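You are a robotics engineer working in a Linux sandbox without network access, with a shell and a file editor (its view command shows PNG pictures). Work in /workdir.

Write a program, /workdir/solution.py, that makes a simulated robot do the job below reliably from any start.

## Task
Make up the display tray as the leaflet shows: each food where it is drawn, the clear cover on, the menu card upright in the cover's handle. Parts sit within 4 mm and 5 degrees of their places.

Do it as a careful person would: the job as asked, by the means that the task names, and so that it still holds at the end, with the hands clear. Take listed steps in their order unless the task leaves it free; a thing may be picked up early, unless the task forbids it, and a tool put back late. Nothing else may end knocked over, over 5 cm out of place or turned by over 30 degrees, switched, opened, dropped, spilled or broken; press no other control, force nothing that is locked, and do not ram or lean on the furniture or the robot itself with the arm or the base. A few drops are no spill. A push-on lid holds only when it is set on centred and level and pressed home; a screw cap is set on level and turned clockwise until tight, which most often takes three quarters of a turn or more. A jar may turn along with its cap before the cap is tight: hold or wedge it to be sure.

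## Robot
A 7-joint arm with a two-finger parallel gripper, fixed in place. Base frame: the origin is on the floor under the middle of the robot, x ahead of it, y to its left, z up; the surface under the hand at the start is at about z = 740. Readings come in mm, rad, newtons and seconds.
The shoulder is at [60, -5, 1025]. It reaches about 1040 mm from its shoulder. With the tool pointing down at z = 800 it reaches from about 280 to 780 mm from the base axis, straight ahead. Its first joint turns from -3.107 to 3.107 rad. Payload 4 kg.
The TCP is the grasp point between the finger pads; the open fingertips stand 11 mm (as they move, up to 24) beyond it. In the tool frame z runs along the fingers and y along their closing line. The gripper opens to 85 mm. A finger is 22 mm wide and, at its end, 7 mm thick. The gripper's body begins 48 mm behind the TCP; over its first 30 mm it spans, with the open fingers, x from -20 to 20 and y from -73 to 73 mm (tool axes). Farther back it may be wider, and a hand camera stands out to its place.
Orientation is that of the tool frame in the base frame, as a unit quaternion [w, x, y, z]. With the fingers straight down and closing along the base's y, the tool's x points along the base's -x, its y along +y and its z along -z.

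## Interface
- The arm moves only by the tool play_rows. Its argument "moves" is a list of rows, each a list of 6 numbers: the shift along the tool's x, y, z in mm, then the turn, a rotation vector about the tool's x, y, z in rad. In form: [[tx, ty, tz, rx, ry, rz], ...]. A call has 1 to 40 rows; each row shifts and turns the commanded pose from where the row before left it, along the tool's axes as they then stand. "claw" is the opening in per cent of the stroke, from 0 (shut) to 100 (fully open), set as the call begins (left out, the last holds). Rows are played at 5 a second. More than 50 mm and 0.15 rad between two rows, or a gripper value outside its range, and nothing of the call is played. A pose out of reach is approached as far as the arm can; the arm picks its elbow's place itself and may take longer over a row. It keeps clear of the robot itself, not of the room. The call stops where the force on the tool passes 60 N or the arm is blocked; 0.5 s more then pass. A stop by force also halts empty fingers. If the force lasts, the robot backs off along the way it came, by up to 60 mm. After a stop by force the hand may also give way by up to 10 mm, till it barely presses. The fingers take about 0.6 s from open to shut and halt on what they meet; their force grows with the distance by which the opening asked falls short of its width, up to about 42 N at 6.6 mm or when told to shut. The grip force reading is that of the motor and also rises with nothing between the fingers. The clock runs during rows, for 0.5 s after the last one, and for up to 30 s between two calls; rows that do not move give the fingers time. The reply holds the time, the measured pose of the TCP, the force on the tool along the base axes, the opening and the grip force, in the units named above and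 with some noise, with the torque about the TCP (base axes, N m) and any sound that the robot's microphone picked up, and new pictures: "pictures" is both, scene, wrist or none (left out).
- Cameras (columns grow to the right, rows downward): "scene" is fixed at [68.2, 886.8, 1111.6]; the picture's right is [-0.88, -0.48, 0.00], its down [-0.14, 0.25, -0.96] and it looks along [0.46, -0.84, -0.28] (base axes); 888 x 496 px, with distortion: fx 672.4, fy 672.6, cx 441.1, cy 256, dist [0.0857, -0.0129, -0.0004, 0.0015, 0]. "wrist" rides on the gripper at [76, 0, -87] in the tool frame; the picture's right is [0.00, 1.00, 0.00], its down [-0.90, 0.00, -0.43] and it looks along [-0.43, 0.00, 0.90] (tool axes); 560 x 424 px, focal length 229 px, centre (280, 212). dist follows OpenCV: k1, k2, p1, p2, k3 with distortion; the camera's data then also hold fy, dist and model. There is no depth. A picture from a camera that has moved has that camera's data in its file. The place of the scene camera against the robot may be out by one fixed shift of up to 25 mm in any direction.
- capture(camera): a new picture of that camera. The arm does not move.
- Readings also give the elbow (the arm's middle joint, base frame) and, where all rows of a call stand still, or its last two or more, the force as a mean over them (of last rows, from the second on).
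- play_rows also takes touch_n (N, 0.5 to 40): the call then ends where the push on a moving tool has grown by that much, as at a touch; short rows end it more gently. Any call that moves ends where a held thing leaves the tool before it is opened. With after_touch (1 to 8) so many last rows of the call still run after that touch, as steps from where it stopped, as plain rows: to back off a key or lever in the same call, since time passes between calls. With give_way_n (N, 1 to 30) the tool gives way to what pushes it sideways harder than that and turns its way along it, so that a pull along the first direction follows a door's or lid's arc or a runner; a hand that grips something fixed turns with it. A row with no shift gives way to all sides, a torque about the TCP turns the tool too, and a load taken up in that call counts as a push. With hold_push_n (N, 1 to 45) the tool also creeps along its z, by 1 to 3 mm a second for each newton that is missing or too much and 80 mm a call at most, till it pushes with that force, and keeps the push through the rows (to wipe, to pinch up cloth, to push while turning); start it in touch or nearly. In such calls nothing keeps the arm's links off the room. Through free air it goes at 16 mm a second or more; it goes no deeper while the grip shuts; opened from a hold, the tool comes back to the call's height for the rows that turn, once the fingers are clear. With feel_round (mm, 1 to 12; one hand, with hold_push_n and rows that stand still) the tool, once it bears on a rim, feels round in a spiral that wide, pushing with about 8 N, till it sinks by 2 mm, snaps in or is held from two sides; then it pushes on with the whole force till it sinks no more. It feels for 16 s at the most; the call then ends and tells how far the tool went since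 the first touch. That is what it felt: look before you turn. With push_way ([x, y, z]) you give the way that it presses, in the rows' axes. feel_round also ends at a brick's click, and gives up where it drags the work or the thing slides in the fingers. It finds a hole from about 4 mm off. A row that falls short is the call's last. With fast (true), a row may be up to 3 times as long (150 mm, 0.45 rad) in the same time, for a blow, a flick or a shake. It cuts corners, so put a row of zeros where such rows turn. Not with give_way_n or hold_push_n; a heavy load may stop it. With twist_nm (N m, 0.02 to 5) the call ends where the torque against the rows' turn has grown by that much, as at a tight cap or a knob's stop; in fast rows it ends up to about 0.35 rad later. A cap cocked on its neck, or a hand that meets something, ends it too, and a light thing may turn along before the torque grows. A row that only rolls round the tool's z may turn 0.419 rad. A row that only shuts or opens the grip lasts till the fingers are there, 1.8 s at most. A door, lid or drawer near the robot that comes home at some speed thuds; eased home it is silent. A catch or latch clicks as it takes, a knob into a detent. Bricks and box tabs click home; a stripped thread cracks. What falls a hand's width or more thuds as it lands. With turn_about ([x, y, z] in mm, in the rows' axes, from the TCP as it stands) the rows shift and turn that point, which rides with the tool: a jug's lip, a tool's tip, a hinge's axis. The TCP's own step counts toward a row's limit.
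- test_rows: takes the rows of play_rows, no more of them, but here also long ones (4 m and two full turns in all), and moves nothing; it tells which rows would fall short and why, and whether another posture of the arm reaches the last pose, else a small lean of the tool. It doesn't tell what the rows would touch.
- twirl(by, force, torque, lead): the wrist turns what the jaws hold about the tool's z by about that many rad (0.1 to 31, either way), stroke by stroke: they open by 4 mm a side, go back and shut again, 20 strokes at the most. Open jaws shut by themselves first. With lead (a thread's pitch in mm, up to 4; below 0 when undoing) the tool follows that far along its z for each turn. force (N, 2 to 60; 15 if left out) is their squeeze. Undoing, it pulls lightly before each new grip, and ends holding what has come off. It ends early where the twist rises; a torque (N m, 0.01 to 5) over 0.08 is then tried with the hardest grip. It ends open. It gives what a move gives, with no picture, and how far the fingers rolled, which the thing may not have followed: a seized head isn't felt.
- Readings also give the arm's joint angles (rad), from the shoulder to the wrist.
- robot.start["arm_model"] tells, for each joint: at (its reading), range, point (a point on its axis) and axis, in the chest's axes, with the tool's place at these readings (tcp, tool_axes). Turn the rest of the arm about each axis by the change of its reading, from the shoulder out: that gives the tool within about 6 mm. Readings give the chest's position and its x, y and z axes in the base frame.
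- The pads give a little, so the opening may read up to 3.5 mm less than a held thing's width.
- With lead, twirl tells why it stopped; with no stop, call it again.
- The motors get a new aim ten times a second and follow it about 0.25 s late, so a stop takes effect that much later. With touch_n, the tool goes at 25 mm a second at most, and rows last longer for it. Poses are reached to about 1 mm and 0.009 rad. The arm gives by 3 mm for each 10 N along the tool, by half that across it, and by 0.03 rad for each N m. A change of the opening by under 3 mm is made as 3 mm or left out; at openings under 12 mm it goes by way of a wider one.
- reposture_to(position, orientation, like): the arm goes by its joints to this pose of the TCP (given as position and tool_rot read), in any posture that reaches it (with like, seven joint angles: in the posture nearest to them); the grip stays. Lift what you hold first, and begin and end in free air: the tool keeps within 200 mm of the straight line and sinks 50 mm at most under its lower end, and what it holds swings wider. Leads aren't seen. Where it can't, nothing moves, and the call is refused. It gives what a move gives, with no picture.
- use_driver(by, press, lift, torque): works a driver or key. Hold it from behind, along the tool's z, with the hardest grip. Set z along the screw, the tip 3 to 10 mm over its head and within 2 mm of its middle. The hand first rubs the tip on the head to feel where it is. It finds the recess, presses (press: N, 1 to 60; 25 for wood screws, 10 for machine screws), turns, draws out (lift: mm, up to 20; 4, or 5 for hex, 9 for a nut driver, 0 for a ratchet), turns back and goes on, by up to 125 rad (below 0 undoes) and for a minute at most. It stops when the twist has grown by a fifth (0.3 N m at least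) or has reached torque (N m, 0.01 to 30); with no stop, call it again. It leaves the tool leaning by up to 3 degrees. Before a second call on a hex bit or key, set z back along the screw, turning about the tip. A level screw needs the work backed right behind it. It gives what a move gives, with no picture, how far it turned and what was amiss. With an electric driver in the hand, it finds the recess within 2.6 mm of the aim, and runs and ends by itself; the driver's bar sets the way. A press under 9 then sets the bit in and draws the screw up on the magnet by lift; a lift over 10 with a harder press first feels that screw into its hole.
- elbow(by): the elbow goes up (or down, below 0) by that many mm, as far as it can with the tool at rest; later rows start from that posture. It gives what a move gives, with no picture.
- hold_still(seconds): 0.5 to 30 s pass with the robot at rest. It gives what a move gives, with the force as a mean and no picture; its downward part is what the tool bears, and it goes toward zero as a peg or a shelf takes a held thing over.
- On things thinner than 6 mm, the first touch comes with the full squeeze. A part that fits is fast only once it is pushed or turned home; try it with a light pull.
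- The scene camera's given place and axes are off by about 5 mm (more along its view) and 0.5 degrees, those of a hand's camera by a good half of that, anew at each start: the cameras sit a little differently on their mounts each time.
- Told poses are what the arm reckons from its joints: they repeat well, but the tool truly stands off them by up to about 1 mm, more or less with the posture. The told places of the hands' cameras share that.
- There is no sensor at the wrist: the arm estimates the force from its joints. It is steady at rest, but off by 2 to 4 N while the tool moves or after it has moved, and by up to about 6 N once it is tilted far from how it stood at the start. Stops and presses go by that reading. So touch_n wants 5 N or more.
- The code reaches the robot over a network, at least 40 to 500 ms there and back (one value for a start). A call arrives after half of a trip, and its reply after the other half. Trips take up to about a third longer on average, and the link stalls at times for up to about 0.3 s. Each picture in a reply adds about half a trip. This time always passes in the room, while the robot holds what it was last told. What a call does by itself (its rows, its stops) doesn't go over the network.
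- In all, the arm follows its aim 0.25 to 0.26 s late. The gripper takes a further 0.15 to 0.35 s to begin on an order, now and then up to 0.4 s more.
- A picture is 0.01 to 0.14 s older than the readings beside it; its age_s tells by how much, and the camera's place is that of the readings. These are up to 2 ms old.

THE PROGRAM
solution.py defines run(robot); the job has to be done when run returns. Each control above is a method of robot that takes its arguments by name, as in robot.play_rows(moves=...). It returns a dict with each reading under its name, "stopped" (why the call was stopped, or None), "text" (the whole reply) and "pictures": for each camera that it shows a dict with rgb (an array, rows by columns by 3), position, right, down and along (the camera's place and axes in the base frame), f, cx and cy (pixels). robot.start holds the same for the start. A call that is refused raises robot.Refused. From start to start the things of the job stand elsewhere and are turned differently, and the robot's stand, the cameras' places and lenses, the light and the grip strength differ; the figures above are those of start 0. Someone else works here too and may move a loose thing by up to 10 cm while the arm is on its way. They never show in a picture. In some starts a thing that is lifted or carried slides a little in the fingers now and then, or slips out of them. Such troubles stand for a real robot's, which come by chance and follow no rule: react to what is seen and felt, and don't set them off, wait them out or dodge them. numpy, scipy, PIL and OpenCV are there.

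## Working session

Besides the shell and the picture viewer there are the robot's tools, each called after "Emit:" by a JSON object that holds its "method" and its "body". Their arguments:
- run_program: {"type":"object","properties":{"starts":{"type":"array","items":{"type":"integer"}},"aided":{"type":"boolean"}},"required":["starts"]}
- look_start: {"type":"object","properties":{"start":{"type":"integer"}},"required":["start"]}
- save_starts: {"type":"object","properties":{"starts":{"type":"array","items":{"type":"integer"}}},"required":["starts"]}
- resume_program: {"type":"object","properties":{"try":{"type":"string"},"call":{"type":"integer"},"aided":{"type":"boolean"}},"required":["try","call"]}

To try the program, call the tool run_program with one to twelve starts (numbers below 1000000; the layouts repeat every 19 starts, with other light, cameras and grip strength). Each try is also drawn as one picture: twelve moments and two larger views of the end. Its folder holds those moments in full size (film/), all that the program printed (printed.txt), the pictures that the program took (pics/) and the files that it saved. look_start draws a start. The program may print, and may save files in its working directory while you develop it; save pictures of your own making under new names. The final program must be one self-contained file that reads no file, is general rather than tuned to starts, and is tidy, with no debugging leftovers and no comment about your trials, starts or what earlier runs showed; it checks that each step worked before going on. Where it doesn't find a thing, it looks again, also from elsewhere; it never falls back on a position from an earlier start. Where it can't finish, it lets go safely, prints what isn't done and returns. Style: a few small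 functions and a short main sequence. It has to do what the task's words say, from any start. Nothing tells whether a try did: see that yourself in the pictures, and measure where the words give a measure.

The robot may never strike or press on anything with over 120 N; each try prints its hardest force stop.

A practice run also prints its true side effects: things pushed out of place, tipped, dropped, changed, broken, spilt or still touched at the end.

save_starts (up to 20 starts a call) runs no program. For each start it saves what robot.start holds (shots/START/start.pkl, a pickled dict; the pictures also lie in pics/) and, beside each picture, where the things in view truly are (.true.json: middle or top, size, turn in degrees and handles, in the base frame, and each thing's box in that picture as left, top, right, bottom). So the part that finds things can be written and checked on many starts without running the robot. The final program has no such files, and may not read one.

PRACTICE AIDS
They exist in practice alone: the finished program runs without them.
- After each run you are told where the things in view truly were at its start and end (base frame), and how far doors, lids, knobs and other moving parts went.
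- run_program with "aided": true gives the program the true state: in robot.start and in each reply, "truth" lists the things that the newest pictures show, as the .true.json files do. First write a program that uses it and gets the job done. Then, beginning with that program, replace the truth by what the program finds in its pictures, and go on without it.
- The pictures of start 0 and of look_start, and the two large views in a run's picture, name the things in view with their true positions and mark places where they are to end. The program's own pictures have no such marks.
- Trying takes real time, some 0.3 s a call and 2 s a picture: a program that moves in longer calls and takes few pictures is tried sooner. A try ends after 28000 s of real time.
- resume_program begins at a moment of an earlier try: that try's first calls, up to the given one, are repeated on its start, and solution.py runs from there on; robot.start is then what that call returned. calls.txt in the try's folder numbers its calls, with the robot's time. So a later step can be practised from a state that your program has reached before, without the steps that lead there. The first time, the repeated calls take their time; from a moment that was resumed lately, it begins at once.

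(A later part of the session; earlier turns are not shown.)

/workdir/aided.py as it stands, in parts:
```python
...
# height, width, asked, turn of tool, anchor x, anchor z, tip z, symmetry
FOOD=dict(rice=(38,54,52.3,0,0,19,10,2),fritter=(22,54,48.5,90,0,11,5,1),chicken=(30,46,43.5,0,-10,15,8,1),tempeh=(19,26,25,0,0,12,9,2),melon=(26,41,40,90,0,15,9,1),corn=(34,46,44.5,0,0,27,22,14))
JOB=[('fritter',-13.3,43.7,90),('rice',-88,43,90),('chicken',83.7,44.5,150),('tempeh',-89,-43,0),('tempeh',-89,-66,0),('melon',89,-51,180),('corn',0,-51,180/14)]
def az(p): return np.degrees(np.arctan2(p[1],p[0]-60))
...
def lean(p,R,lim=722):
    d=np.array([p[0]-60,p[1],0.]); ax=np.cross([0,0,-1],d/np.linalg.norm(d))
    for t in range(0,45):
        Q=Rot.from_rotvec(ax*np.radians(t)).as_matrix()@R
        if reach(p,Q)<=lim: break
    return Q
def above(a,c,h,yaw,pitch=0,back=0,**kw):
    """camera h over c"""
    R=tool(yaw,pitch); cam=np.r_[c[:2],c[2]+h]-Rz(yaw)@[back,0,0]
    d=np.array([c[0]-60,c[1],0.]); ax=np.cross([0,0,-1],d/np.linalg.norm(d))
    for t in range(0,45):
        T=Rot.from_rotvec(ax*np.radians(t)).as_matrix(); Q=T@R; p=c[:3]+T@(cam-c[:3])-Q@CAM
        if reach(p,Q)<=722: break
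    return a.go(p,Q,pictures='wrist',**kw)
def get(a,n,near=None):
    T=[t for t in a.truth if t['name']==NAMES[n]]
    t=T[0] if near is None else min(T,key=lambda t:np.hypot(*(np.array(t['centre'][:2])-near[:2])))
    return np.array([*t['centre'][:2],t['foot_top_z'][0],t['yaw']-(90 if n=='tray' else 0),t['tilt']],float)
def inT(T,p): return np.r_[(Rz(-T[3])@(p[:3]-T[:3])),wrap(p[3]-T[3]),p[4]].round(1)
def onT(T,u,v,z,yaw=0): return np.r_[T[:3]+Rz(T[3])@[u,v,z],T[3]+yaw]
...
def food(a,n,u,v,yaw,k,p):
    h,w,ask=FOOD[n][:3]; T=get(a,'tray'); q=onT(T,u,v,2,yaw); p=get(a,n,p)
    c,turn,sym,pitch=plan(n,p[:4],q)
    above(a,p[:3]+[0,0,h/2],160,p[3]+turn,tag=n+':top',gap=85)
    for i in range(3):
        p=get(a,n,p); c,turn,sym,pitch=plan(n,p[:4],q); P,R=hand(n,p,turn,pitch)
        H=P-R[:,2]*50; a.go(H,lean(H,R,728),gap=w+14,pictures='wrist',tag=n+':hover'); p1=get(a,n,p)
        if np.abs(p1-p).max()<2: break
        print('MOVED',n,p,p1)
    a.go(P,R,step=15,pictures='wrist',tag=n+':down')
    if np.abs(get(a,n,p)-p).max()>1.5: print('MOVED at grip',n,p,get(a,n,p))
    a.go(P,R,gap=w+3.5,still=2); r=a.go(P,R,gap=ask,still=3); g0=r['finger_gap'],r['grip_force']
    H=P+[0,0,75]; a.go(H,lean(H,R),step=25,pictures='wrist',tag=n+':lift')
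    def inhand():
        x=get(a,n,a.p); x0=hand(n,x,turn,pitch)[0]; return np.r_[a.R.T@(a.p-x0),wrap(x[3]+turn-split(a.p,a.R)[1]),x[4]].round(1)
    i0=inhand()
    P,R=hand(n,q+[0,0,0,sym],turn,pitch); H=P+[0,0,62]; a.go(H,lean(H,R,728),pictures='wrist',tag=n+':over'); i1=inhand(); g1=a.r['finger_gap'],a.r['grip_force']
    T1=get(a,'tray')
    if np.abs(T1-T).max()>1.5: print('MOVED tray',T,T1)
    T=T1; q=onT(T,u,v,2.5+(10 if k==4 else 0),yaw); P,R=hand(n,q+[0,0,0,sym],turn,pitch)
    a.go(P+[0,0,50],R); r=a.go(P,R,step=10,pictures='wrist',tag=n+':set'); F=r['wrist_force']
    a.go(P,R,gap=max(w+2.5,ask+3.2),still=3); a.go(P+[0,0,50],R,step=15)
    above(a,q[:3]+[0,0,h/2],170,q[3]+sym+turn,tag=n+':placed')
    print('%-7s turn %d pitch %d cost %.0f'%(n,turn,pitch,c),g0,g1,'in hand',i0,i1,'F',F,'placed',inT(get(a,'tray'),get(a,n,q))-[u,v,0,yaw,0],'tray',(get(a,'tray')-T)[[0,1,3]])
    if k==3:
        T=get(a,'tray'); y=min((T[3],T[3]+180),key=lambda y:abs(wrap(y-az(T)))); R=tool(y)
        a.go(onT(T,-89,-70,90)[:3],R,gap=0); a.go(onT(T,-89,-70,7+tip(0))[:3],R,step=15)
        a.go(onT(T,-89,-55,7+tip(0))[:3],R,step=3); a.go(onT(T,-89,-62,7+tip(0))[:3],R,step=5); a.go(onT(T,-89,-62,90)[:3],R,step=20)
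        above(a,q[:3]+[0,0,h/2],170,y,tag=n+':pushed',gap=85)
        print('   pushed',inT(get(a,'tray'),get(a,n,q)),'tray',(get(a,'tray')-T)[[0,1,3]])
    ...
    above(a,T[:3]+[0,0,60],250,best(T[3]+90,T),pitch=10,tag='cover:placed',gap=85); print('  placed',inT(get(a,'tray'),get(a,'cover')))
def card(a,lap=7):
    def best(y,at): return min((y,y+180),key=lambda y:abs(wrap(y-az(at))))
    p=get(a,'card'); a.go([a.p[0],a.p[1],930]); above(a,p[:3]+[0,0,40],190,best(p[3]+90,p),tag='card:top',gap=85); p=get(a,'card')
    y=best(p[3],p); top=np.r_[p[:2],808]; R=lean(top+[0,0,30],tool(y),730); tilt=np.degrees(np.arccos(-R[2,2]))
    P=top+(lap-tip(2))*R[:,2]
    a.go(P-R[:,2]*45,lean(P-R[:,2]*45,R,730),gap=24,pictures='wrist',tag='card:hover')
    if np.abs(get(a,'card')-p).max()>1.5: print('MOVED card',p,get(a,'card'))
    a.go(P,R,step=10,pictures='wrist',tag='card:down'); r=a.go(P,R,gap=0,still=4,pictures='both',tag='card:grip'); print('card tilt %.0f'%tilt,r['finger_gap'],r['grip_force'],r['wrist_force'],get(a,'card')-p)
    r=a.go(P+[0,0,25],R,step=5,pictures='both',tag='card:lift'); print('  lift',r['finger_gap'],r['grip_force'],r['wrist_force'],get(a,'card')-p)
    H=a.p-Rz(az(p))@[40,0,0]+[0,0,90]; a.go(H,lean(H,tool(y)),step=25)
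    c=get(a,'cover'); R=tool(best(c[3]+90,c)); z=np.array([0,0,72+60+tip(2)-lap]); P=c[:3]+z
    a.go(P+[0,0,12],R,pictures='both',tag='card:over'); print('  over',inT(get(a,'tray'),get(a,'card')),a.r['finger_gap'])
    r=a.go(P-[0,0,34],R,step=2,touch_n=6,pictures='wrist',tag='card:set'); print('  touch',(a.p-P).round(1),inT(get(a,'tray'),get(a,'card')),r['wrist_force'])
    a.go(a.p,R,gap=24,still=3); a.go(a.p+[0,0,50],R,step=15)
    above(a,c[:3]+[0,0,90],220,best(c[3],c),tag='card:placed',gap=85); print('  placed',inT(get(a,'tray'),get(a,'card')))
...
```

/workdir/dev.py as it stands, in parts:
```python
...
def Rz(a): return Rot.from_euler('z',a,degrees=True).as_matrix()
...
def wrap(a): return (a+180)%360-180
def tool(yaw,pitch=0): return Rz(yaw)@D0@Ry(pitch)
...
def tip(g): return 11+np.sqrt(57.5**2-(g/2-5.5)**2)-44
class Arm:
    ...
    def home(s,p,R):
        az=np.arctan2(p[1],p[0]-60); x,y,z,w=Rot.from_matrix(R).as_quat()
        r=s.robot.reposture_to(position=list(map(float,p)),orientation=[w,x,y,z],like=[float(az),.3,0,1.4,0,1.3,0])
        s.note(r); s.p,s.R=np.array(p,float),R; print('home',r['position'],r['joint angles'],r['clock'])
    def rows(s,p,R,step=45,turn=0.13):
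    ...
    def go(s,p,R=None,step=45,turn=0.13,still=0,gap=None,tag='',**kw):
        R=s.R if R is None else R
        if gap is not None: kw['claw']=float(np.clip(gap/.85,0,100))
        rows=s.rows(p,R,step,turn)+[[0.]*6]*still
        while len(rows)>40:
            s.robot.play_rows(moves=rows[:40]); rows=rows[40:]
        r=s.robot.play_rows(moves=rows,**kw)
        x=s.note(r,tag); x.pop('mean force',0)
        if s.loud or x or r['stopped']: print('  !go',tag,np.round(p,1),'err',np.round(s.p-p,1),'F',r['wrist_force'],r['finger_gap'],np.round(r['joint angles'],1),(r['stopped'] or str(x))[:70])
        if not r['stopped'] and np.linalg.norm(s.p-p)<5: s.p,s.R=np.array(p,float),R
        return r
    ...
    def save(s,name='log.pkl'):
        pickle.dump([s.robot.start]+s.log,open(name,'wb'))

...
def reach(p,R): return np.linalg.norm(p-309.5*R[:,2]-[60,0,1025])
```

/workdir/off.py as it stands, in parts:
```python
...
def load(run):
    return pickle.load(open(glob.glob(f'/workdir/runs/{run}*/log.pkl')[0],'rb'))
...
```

View /workdir/v/a.png

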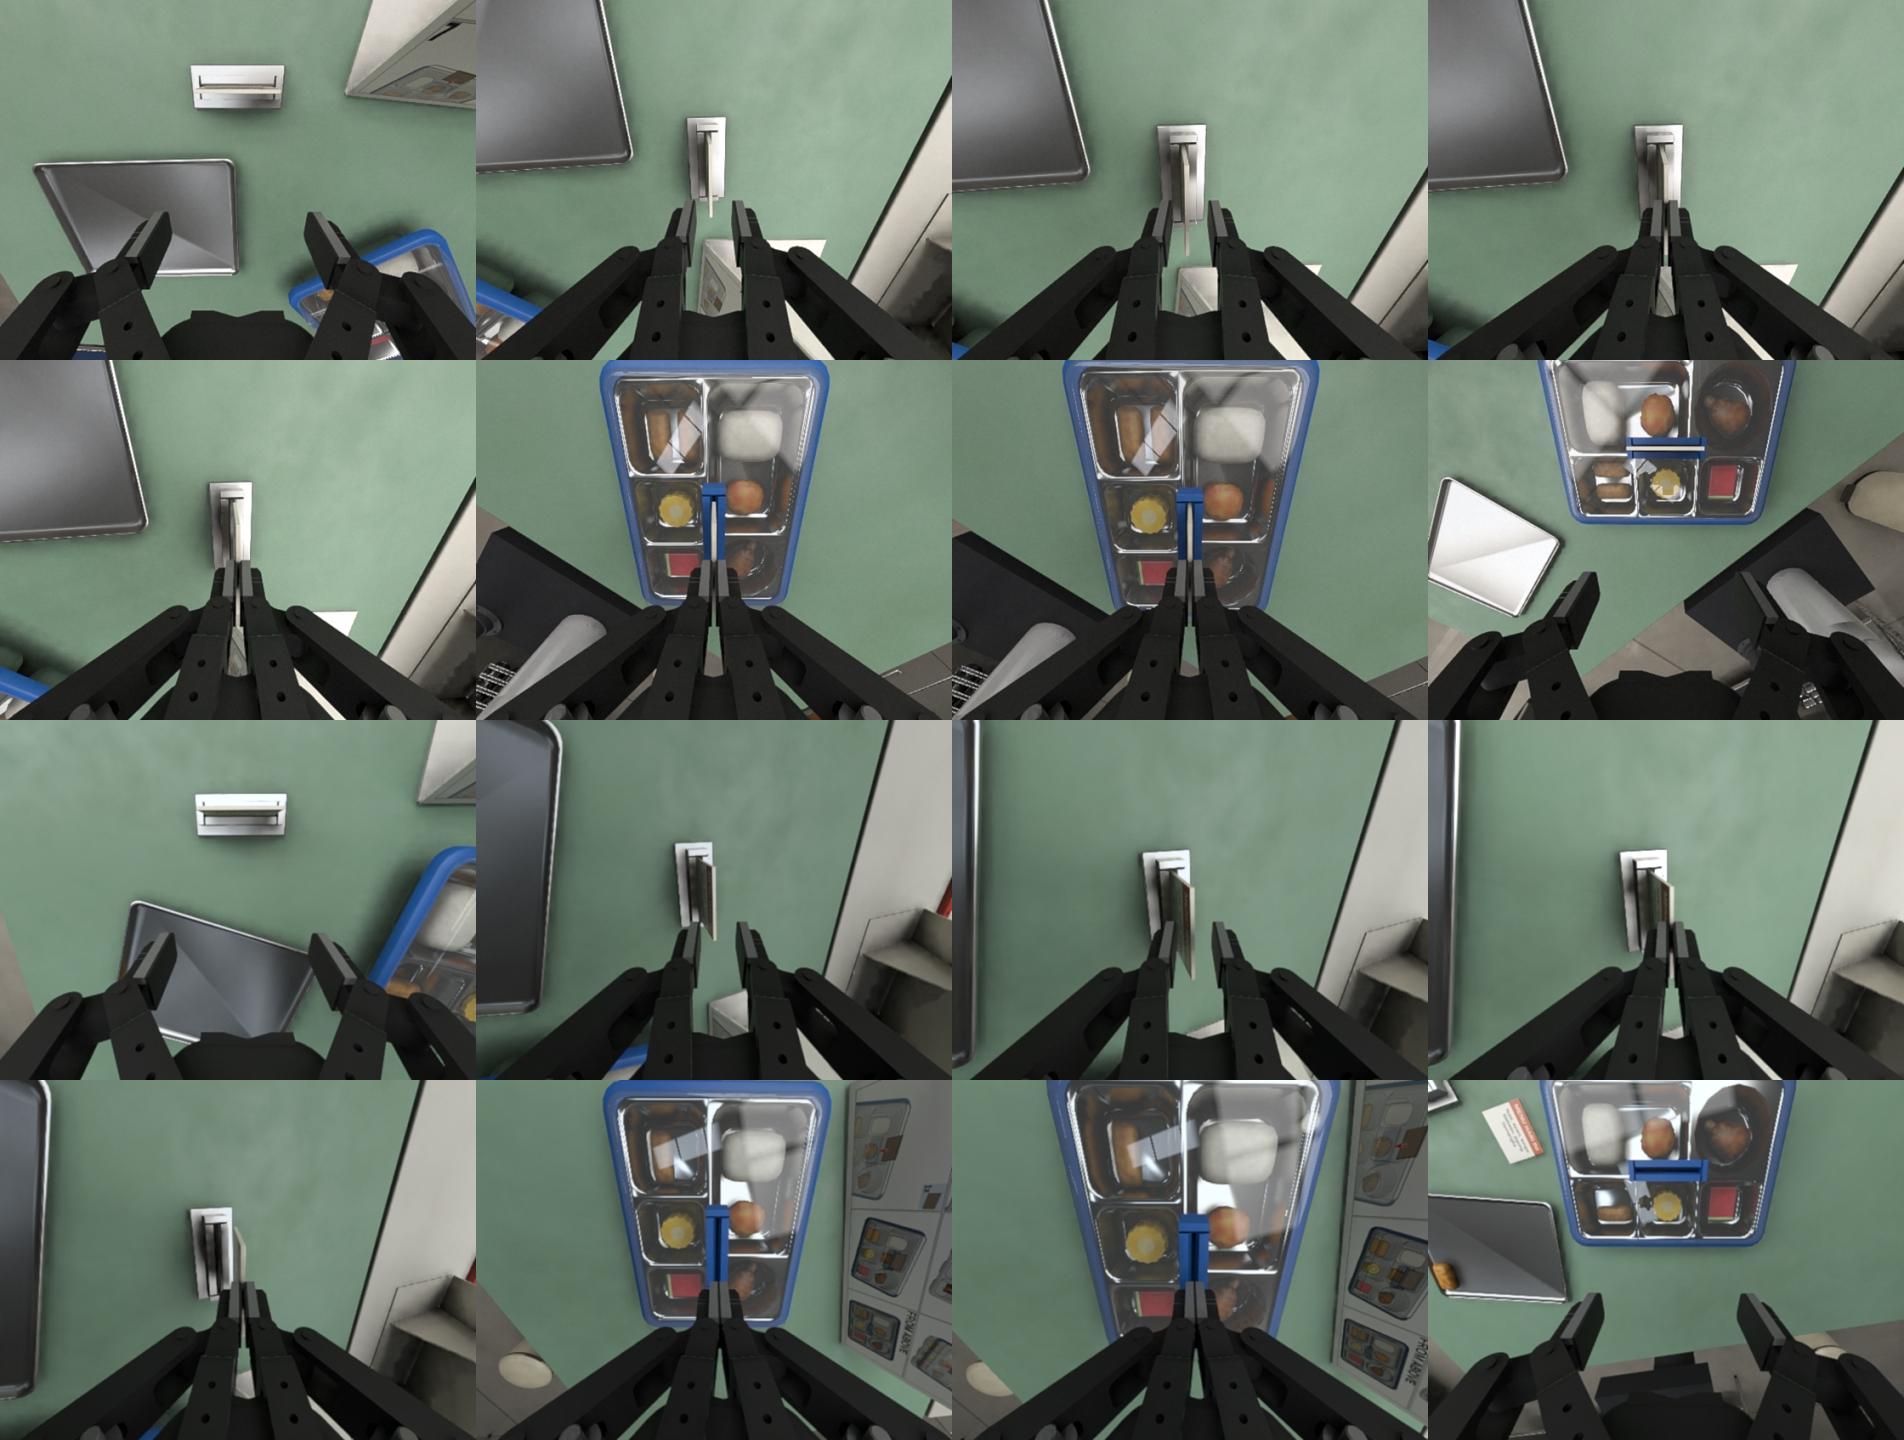

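View /workdir/runs/009_start0/film.png

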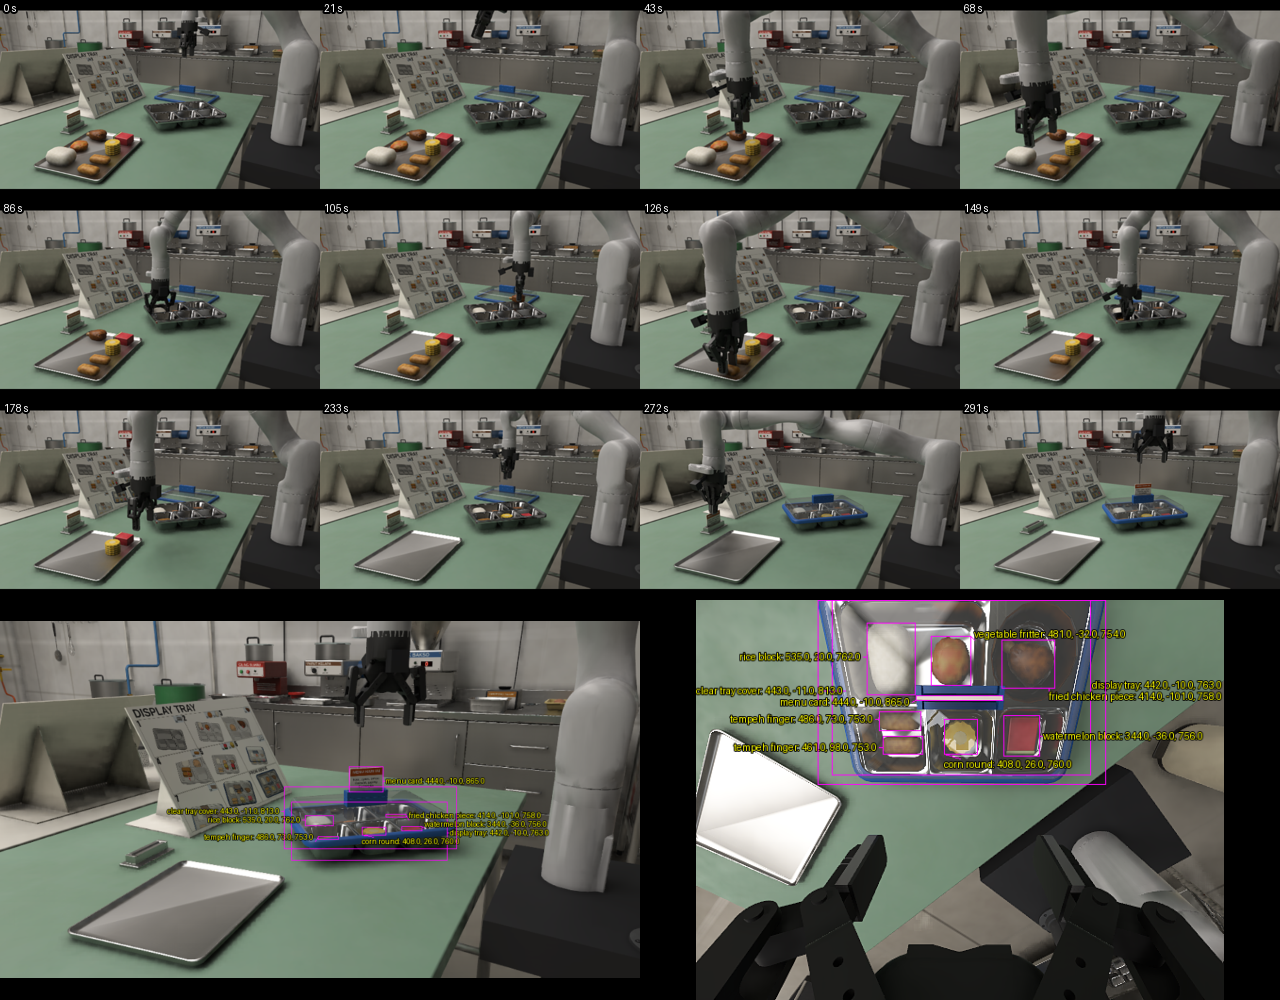

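```bash
cd /workdir && cat > wid.py <<'E'
import numpy as np
from scipy.spatial.transform import Rotation as Rot
O=np.load('leafout.npz')
for name,pts,lc,la in [('frit',O['F'],[-13.3,43.7],90),('chick',np.r_[O['C'],O['B']],[83.7,44.5],150)]:
    X=(pts-lc)@Rot.from_euler('z',la,degrees=True).as_matrix()[:2,:2]
    print(name)
    for t in range(-90,90,6):
        Y=X@Rot.from_euler('z',t,degrees=True).as_matrix()[:2,:2]
        c=(0,) if name=='frit' else (-6,-10,-14)
        s=''
        for x0 in c:
            Z=Y[abs(Y[:,0]-x0)<11]; hi=Z[Z[:,1]>Z[:,1].max()-.6,0]; lo=Z[Z[:,1]<Z[:,1].min()+.6,0]
            s+=' | w %.1f mid %.1f hi %.0f..%.0f lo %.0f..%.0f'%(np.ptp(Z[:,1]),(Z[:,1].max()+Z[:,1].min())/2,hi.min(),hi.max(),lo.min(),lo.max())
        if name=='frit' or abs(t)<40: print(t,s)
E
python wid.py
cat > solution.py <<'E'
import sys; sys.path.insert(0,'/workdir')
from aided import *
def run(robot):
    a=Arm(robot); a.loud=False
    a.home([450,0,1080],tool(0,20))
    a.go(np.array([60,0,1090])+Rz(15)@[440,0,0],tool(15,22),pictures='wrist')
    def best(y,at): return min((y,y+180),key=lambda y:abs(wrap(y-az(at))))
    p=get(a,'card'); lap={872:16,840:12,865:20}[int(p[0])]
    above(a,p[:3]+[0,0,40],190,best(p[3]+90,p),tag='card:top',gap=85); p=get(a,'card')
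    y=best(p[3],p); top=np.r_[p[:2],808]; R=lean(top+[0,0,10],tool(y),730); tilt=np.degrees(np.arccos(-R[2,2]))
    P=top-[0,0,lap/2]+(lap/2-tip(2))*R[:,2]
    a.go(P-R[:,2]*45,lean(P-R[:,2]*45,R,730),gap=30,pictures='wrist',tag='card:hover')
    a.go(P,R,step=10,pictures='wrist',tag='card:down'); r=a.go(P,R,gap=0,still=4,pictures='wrist',tag='card:grip'); print('lap',lap,'card tilt %.0f'%tilt,r['finger_gap'],r['grip_force'],r['wrist_force'],get(a,'card')-p,[(t['name'],t['centre'],t['tilt']) for t in a.truth if 'stand' in t['name']])
    for k in (6,12,18,24,40):
        r=a.go(P-R[:,2]*k,R,step=5,pictures='wrist',tag='card:lift'); print('  lift',r['finger_gap'],r['grip_force'],r['wrist_force'],get(a,'card')-p,[(t['centre'],t['tilt']) for t in a.truth if 'stand' in t['name']])
    H=a.p-Rz(az(p))@[40,0,0]+[0,0,70]; a.go(H,lean(H,tool(y)),step=25)
    for k in range(4):
        r=a.go([600,100-200*(k%2),920],tool(y),pictures='wrist'); print('  carry',r['finger_gap'],(get(a,'card')[:3]-a.p+[0,0,60+tip(2)]).round(1),get(a,'card')[4])
    a.save()
E
```

```text
frit
-90  | w 53.4 mid -1.0 hi -6..-3 lo -8..2
-84  | w 53.6 mid -0.7 hi -5..-2 lo -5..1
-78  | w 53.5 mid -0.4 hi -8..1 lo -6..3
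-72  | w 53.3 mid -0.2 hi -5..3 lo -8..2
-66  | w 53.6 mid -0.0 hi -4..-2 lo -5..5
-60  | w 53.6 mid 0.1 hi -1..0 lo -5..5
-54  | w 53.4 mid 0.0 hi 0..3 lo -2..6
-48  | w 53.2 mid -0.4 hi -1..6 lo -4..3
-42  | w 52.7 mid -0.7 hi -2..9 lo -4..2
-36  | w 52.3 mid -0.6 hi -2..6 lo -4..0
-30  | w 51.8 mid -0.5 hi -2..6 lo -7..-2
-24  | w 51.0 mid -0.5 hi 0..7 lo -8..-1
-18  | w 50.1 mid -0.4 hi 3..8 lo -9..5
-12  | w 49.6 mid -0.6 hi -3..8 lo -6..3
-6  | w 49.6 mid -0.6 hi -10..3 lo -3..1
0  | w 50.2 mid -0.1 hi -10..-3 lo -5..-1
6  | w 50.5 mid 0.6 hi -10..-3 lo -7..5
12  | w 51.3 mid 0.9 hi -10..-3 lo -6..3
18  | w 52.0 mid 1.2 hi -9..-2 lo -3..8
24  | w 53.0 mid 1.2 hi -7..-2 lo 4..7
30  | w 53.7 mid 1.2 hi -6..1 lo 1..5
36  | w 53.9 mid 1.2 hi -6..3 lo -2..8
42  | w 54.2 mid 1.1 hi -4..4 lo -3..7
48  | w 54.6 mid 0.9 hi -1..4 lo 0..6
54  | w 54.7 mid 0.8 hi -6..6 lo -1..3
60  | w 54.7 mid 0.8 hi -5..6 lo -4..3
66  | w 54.7 mid 1.0 hi -4..3 lo -5..2
72  | w 54.7 mid 1.1 hi -2..3 lo -7..0
78  | w 54.2 mid 1.2 hi -1..5 lo -7..-1
84  | w 53.3 mid 1.3 hi -4..6 lo -8..9
chick
-36  | w 52.5 mid -4.9 hi -2..5 lo -8..-3 | w 52.5 mid -4.9 hi -2..0 lo -8..-3 | w 51.7 mid -5.3 hi -4..-4 lo -8..-3
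-30  | w 51.8 mid -4.5 hi -2..2 lo -9..-7 | w 51.8 mid -4.5 hi -2..-0 lo -9..-7 | w 50.1 mid -5.4 hi -5..-4 lo -9..-7
-24  | w 50.7 mid -4.1 hi 1..5 lo -13..-10 | w 50.4 mid -4.3 hi -1..1 lo -13..-10 | w 49.2 mid -4.8 hi -8..-3 lo -13..-10
-18  | w 49.1 mid -3.6 hi 1..4 lo -16..-13 | w 48.3 mid -4.0 hi -9..-0 lo -16..-13 | w 48.1 mid -4.1 hi -10..-4 lo -16..-13
-12  | w 47.3 mid -3.0 hi -11..5 lo -16..-16 | w 47.3 mid -3.0 hi -11..1 lo -17..-16 | w 47.3 mid -3.0 hi -11..-4 lo -17..-16
-6  | w 45.6 mid -1.6 hi -16..-2 lo -17..-17 | w 46.3 mid -1.7 hi -21..-3 lo -20..-17 | w 46.3 mid -1.7 hi -23..-4 lo -20..-17
0  | w 45.7 mid 0.3 hi -17..-14 lo -14..-9 | w 46.4 mid 0.4 hi -20..-17 lo -21..-11 | w 46.4 mid 0.4 hi -21..-17 lo -22..-11
6  | w 46.5 mid 2.0 hi -16..-14 lo -15..-12 | w 46.7 mid 2.1 hi -20..-16 lo -15..-12 | w 46.7 mid 2.1 hi -20..-16 lo -15..-12
12  | w 47.0 mid 3.7 hi -16..-13 lo -16..-14 | w 47.0 mid 3.7 hi -17..-13 lo -16..-14 | w 47.0 mid 3.7 hi -17..-13 lo -16..-14
18  | w 46.9 mid 5.3 hi -16..-11 lo -16..-3 | w 46.9 mid 5.3 hi -16..-11 lo -18..-3 | w 46.9 mid 5.3 hi -16..-11 lo -18..-4
24  | w 47.3 mid 6.2 hi -16..-8 lo -10..1 | w 47.3 mid 6.2 hi -17..-8 lo -10..-0 | w 47.3 mid 6.2 hi -17..-8 lo -10..-4
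30  | w 47.9 mid 7.0 hi -15..-7 lo -10..4 | w 47.9 mid 7.0 hi -15..-7 lo -10..0 | w 47.7 mid 7.1 hi -15..-7 lo -11..-3
36  | w 49.3 mid 7.6 hi -12..-6 lo -4..5 | w 49.1 mid 7.7 hi -12..-6 lo -5..-0 | w 48.8 mid 7.8 hi -12..-6 lo -7..-4
```

Emit:
{"method": "run_program", "body": {"starts": [17,11,15], "aided": true}}

```text
start 17: the program ran to its end; ended at 44 s after 16 calls; force stops 0; side effects: show card is still touched; picture: runs/010_start17/film.png
truly, at the start (base frame, mm): display tray middle [709.0, -117.0, 763.0], turned -12.0 degrees; rice block middle [709.0, 297.0, 763.0], turned -16.0 degrees; vegetable fritter middle [690.0, 218.0, 755.0], turned -86.0 degrees; fried chicken piece middle [664.0, 141.0, 759.0], turned -9.0 degrees; tempeh finger middle [615.0, 345.0, 753.0], turned -18.0 degrees; tempeh finger middle [602.0, 293.0, 753.0], turned -13.0 degrees; corn round middle [582.0, 232.0, 761.0], turned -106.0 degrees; watermelon block middle [565.0, 162.0, 757.0], turned -110.0 degrees; clear tray cover middle [575.0, -507.0, 776.0], turned 54.0 degrees; menu card middle [872.0, 201.0, 778.0], turned -88.0 degrees
truly, at the end (base frame, mm): display tray middle [709.0, -117.0, 763.0], turned -12.0 degrees; rice block middle [709.0, 297.0, 763.0], turned -16.0 degrees; vegetable fritter middle [690.0, 218.0, 755.0], turned -86.0 degrees; fried chicken piece middle [664.0, 141.0, 759.0], turned -9.0 degrees; tempeh finger middle [615.0, 345.0, 753.0], turned -18.0 degrees; tempeh finger middle [602.0, 293.0, 753.0], turned -13.0 degrees; corn round middle [582.0, 232.0, 761.0], turned -106.0 degrees; watermelon block middle [565.0, 162.0, 757.0], turned -110.0 degrees; clear tray cover middle [575.0, -507.0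, 776.0], turned 54.0 degrees; menu card middle [600.0, -102.0, 881.0], turned -88.0 degrees; portion pan middle [638.0, 237.0, 746.0], turned -106.0 degrees; leaflet middle [995.0, -193.0, 873.0], turned -88.0 degrees
home [450.6, -0.4, 1080.3] [-0.4, -0.044, -0.37, 1.848, -0.035, 0.984, 0.038] 8.1
lap 16 card tilt 22 5.7 30.4 [-0.8, -1.2, 3.7] [2. 0. 1. 0. 7.] [('card stand', [878.0, 202.0, 753.0], 4)]
  lift 3.2 27.9 [0.2, -0.7, 0.0] [ 5.  0.  5. -1. 17.] [([885.0, 201.0, 756.0], 14)]
  lift 2.7 27.9 [2.0, 0.5, -0.5] [ 4. -1. 12. -1. 19.] [([887.0, 200.0, 760.0], 15)]
  lift 2.7 27.7 [2.0, 1.9, -1.5] [ 2. -1. 18. -1. 19.] [([886.0, 201.0, 762.0], 16)]
  lift 2.7 27.9 [3.2, -0.9, 2.0] [ 1. -1. 25. -1. 19.] [([888.0, 203.0, 751.0], 0)]
  lift 2.7 27.0 [2.0, -2.2, 1.2] [-5. -3. 40. -1. 19.] [([888.0, 203.0, 751.0], 0)]
  carry 2.7 [ 0.  -2.  12.3] 5.0
  carry 2.7 [ 0.  -2.  12.3] 5.0
  carry 2.7 [ 0.  -1.  12.3] 5.0
  carry 2.7 [ 0.  -2.  12.3] 5.0

start 11: the program ran to its end; ended at 39 s after 16 calls; force stops 0; side effects: show card is still touched; picture: runs/010_start11/film.png
truly, at the start (base frame, mm): display tray middle [625.0, 19.0, 763.0], turned 165.0 degrees; rice block middle [674.0, 440.0, 763.0], turned -19.0 degrees; vegetable fritter middle [651.0, 362.0, 755.0], turned -89.0 degrees; fried chicken piece middle [620.0, 286.0, 759.0], turned -12.0 degrees; tempeh finger middle [583.0, 493.0, 753.0], turned -21.0 degrees; tempeh finger middle [567.0, 441.0, 753.0], turned -16.0 degrees; corn round middle [544.0, 381.0, 761.0], turned -109.0 degrees; watermelon block middle [522.0, 313.0, 757.0], turned -113.0 degrees; clear tray cover middle [694.0, -365.0, 776.0], turned -124.0 degrees; menu card middle [840.0, 301.0, 778.0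], turned -89.0 degrees; portion pan middle [600.0, 383.0, 746.0], turned -109.0 degrees
truly, at the end (base frame, mm): display tray middle [625.0, 19.0, 763.0], turned 165.0 degrees; rice block middle [674.0, 440.0, 763.0], turned -19.0 degrees; vegetable fritter middle [651.0, 362.0, 755.0], turned -89.0 degrees; fried chicken piece middle [620.0, 286.0, 759.0], turned -12.0 degrees; tempeh finger middle [583.0, 493.0, 753.0], turned -21.0 degrees; tempeh finger middle [567.0, 441.0, 753.0], turned -16.0 degrees; corn round middle [544.0, 381.0, 761.0], turned -109.0 degrees; watermelon block middle [522.0, 313.0, 757.0], turned -113.0 degrees; clear tray cover middle [694.0, -365.0, 776.0], turned -124.0 degrees; menu card middle [599.0, -103.0, 873.0], turned -89.0 degrees; leaflet middle [977.0, 43.0, 873.0], turned -90.0 degrees
home [449.7, -0.3, 1080.2] [-0.412, -0.047, -0.384, 1.852, -0.031, 0.981, 0.038] 7.5
lap 12 card tilt 21 5.2 21.4 [-2.7, 0.8, 2.4] [2. 0. 0. 0. 3.] [('card stand', [844.0, 301.0, 751.0], 0)]
  lift 4.0 19.5 [-2.3, 0.0, -1.3] [ 4. -1.  4.  0. 11.] [([850.0, 300.0, 754.0], 7)]
  lift 3.2 19.1 [-0.7, 1.7, -2.1] [ 4.  0. 12. -1. 15.] [([852.0, 301.0, 758.0], 11)]
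  lift 3.2 18.9 [0.2, 2.0, -3.7] [ 2. -2. 17. -1. 15.] [([852.0, 299.0, 761.0], 13)]
  lift 3.2 18.9 [-1.0, 1.2, -3.7] [ 0. -2. 23. -1. 15.] [([851.0, 298.0, 764.0], 15)]
  lift 3.2 18.8 [-0.4, 1.4, -4.1] [-5. -5. 38. -1. 15.] [([848.0, 292.0, 772.0], 23)]
  carry 2.9 [ 0.  -3.   7.3] 7.0
  carry 2.9 [ 0.  -2.   4.3] 6.0
  carry 2.9 [ 1.  -3.   4.3] 6.0
  carry 2.9 [-1.  -2.   4.3] 6.0

start 15: the program ran to its end; ended at 39 s after 16 calls; force stops 0; side effects: show card is still touched; picture: runs/010_start15/film.png
truly, at the start (base frame, mm): display tray middle [588.0, -62.0, 763.0], turned 84.0 degrees; rice block middle [660.0, 340.0, 763.0], turned 16.0 degrees; vegetable fritter middle [685.0, 263.0, 755.0], turned -54.0 degrees; fried chicken piece middle [702.0, 183.0, 759.0], turned 23.0 degrees; tempeh finger middle [554.0, 331.0, 753.0], turned 14.0 degrees; tempeh finger middle [571.0, 280.0, 753.0], turned 19.0 degrees; corn round middle [586.0, 218.0, 761.0], turned -74.0 degrees; watermelon block middle [607.0, 149.0, 757.0], turned -78.0 degrees; clear tray cover middle [636.0, -407.0, 776.0], turned -98.0 degrees; menu card middle [865.0, 121.0, 778.0], turned -106.0 degrees
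truly, at the end (base frame, mm): display tray middle [588.0, -62.0, 763.0], turned 84.0 degrees; rice block middle [660.0, 340.0, 763.0], turned 16.0 degrees; vegetable fritter middle [685.0, 263.0, 755.0], turned -54.0 degrees; fried chicken piece middle [702.0, 183.0, 759.0], turned 23.0 degrees; tempeh finger middle [554.0, 331.0, 753.0], turned 14.0 degrees; tempeh finger middle [571.0, 280.0, 753.0], turned 19.0 degrees; corn round middle [586.0, 218.0, 761.0], turned -74.0 degrees; watermelon block middle [607.0, 149.0, 757.0], turned -78.0 degrees; clear tray cover middle [636.0, -407.0, 776.0], turned -98.0 degrees; menu card middle [599.0, -102.0, 882.0], turned -106.0 degrees; card stand middle [875.0, 117.0, 751.0], turned -17.0 degrees; portion pan middle [630.0, 251.0, 746.0], turned -74.0 degrees; leaflet middle [1029.0, -110.0, 873.0], turned -90.0 degrees
home [449.8, -0.5, 1079.7] [-0.422, -0.042, -0.393, 1.848, -0.031, 0.986, 0.04] 7.7
lap 20 card tilt 17 3.6 21.7 [-2.6, 0.9, 0.9] [ 2.  0.  3. -1. 11.] [('card stand', [873.0, 119.0, 754.0], 8)]
  lift 2.9 21.8 [0.3, 1.1, -3.1] [ 3. -3.  6. -1. 13.] [([875.0, 117.0, 755.0], 9)]
  lift 2.9 21.8 [-0.7, -0.3, -0.9] [ 2. -2. 14. -1. 13.] [([875.0, 117.0, 751.0], 0)]
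  lift 2.9 22.0 [0.3, 0.7, -2.6] [ 0. -2. 19. -1. 13.] [([875.0, 117.0, 751.0], 0)]
  lift 2.9 21.5 [0.1, -0.6, -0.5] [-2. -2. 25. -1. 13.] [([875.0, 117.0, 751.0], 0)]
  lift 2.9 21.9 [1.2, -0.9, -1.7] [-7. -3. 41. -1. 13.] [([875.0, 117.0, 751.0], 0)]
  carry 2.9 [-1.  -2.  16.3] 7.0
  carry 2.9 [-1.  -2.  17.3] 7.0
  carry 2.9 [ 0.  -1.  13.3] 6.0
  carry 2.9 [-1.  -2.  12.3] 6.0
```

```bash
cd /workdir && python - <<'E'
s=open('aided.py').read()
s=s.replace("tempeh=(19,26,25,0,0,12,9,2)","tempeh=(19,26,24.4,0,0,12,9,2)").replace("onT(T,-89,-55,7+tip(0))","onT(T,-89,-59,7+tip(0))").replace("onT(T,-89,-62,","onT(T,-89,-65,").replace("('tempeh',-89,-43,0)","('tempeh',-89,-42.5,0)")
s=s.replace("2.5+(10 if k==4 else 0)","3.5+(10 if k==4 else 0)")
i=s.index('def card('); j=s.index('def run(')
s=s[:i]+'''def card(a):
    def best(y,at): return min((y,y+180),key=lambda y:abs(wrap(y-az(at))))
    p=get(a,'card'); a.go([a.p[0],a.p[1],930]); above(a,p[:3]+[0,0,40],190,best(p[3]+90,p),tag='card:top',gap=85)
    for i in range(2):
        p=get(a,'card'); y=best(p[3]+90,p); A=np.r_[p[:2],792]
        def P_(A,R): return A+(8-tip(70))*R[:,2]
        pitch=next(t for t in range(0,50) if reach(P_(A,tool(y,t))+[0,0,20],tool(y,t))<724); R=tool(y,pitch); P=P_(A,R)
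        H=P-R[:,2]*45; a.go(H,lean(H,R,728),gap=85,pictures='wrist',tag='card:hover')
        if np.abs(get(a,'card')-p).max()<1.5: break
        print('MOVED card',p,get(a,'card'))
    a.go(P,R,step=10,pictures='wrist',tag='card:down'); a.go(P,R,gap=73.5,still=2); r=a.go(P,R,gap=68,still=3); print('card pitch',pitch,r['finger_gap'],r['grip_force'])
    r=a.go(P+[0,0,22],R,step=8,pictures='wrist',tag='card:lift'); print('  lift',get(a,'card')-p)
    H=a.p-Rz(az(p))@[40,0,0]+[0,0,95]; a.go(H,lean(H,R),step=25)
    c=get(a,'cover'); R=tool(best(c[3],c),pitch); P=P_(c[:3]+[0,0,72+44],R)
    a.go(P+[0,0,12],R,pictures='wrist',tag='card:over'); print('  over',inT(get(a,'cover'),get(a,'card'))-[0,0,84,0,0],a.r['finger_gap'])
    r=a.go(P-[0,0,18],R,step=2,touch_n=6,pictures='wrist',tag='card:set'); print('  touch',(a.p-P).round(1),inT(get(a,'tray'),get(a,'card')))
    a.go(a.p,R,gap=85,still=3); a.go(a.p+[0,0,50],R,step=15)
    above(a,c[:3]+[0,0,90],220,best(c[3],c),back=90,tag='card:placed',gap=85); print('  placed',inT(get(a,'tray'),get(a,'card')))
'''+s[j:]
s=s.replace("    try:\n        a.home","""    k=int(robot.start['position'][0]*10)
    FOOD['fritter']=[(22,50,45,0,0,11,5,1),(22,50,45,-9,0,11,5,1),(22,54,48.5,96,0,11,5,1)][k%3]
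    FOOD['chicken']=[(30,46,44,0,-6,15,8,1),(30,46,43.5,-4,-8,15,8,1)][k%2]
    print(FOOD['fritter'],FOOD['chicken'])
    try:
        a.home""")
s=s.replace("""    print('%-7s turn %d pitch %d cost %.0f'%(n,turn,pitch,c),g0,g1,'in hand',i0,i1,'F',F,'placed',inT(get(a,'tray'),get(a,n,q))-[u,v,0,yaw,0],'tray',(get(a,'tray')-T)[[0,1,3]])""",
"""    e=inT(get(a,'tray'),get(a,n,q))-[u,v,3,yaw+sym,0]; e[3]=wrap(e[3]); f=lambda x:'('+' '.join('%.0f'%t for t in x)+')'
    print('%-7s t%d p%d'%(n,turn,pitch),g0,g1,f(i0),f(i1),'F%.0f'%F[2],'placed',f(e),'tray',f((get(a,'tray')-T)[[0,1,3]]))""")
open('aided.py','w').write(s)
d=open('dev.py').read()
d=d.replace("; print('home',r['position'],r['joint angles'],r['clock'])","").replace("if s.loud or x or r['stopped']: print('  !go',tag,np.round(p,1),'err',np.round(s.p-p,1),'F',r['wrist_force'],r['finger_gap'],np.round(r['joint angles'],1),(r['stopped'] or str(x))[:70])","if s.loud or (x or r['stopped']) and 'as was asked' not in (r['stopped'] or ''): print('  !go',tag,'err',np.round(s.p-p),r['finger_gap'],(r['stopped'] or str(x))[:50])")
open('dev.py','w').write(d)
E
cat > solution.py <<'E'
import sys; sys.path.insert(0,'/workdir')
from aided import run
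E
```

```text
(no output)
```

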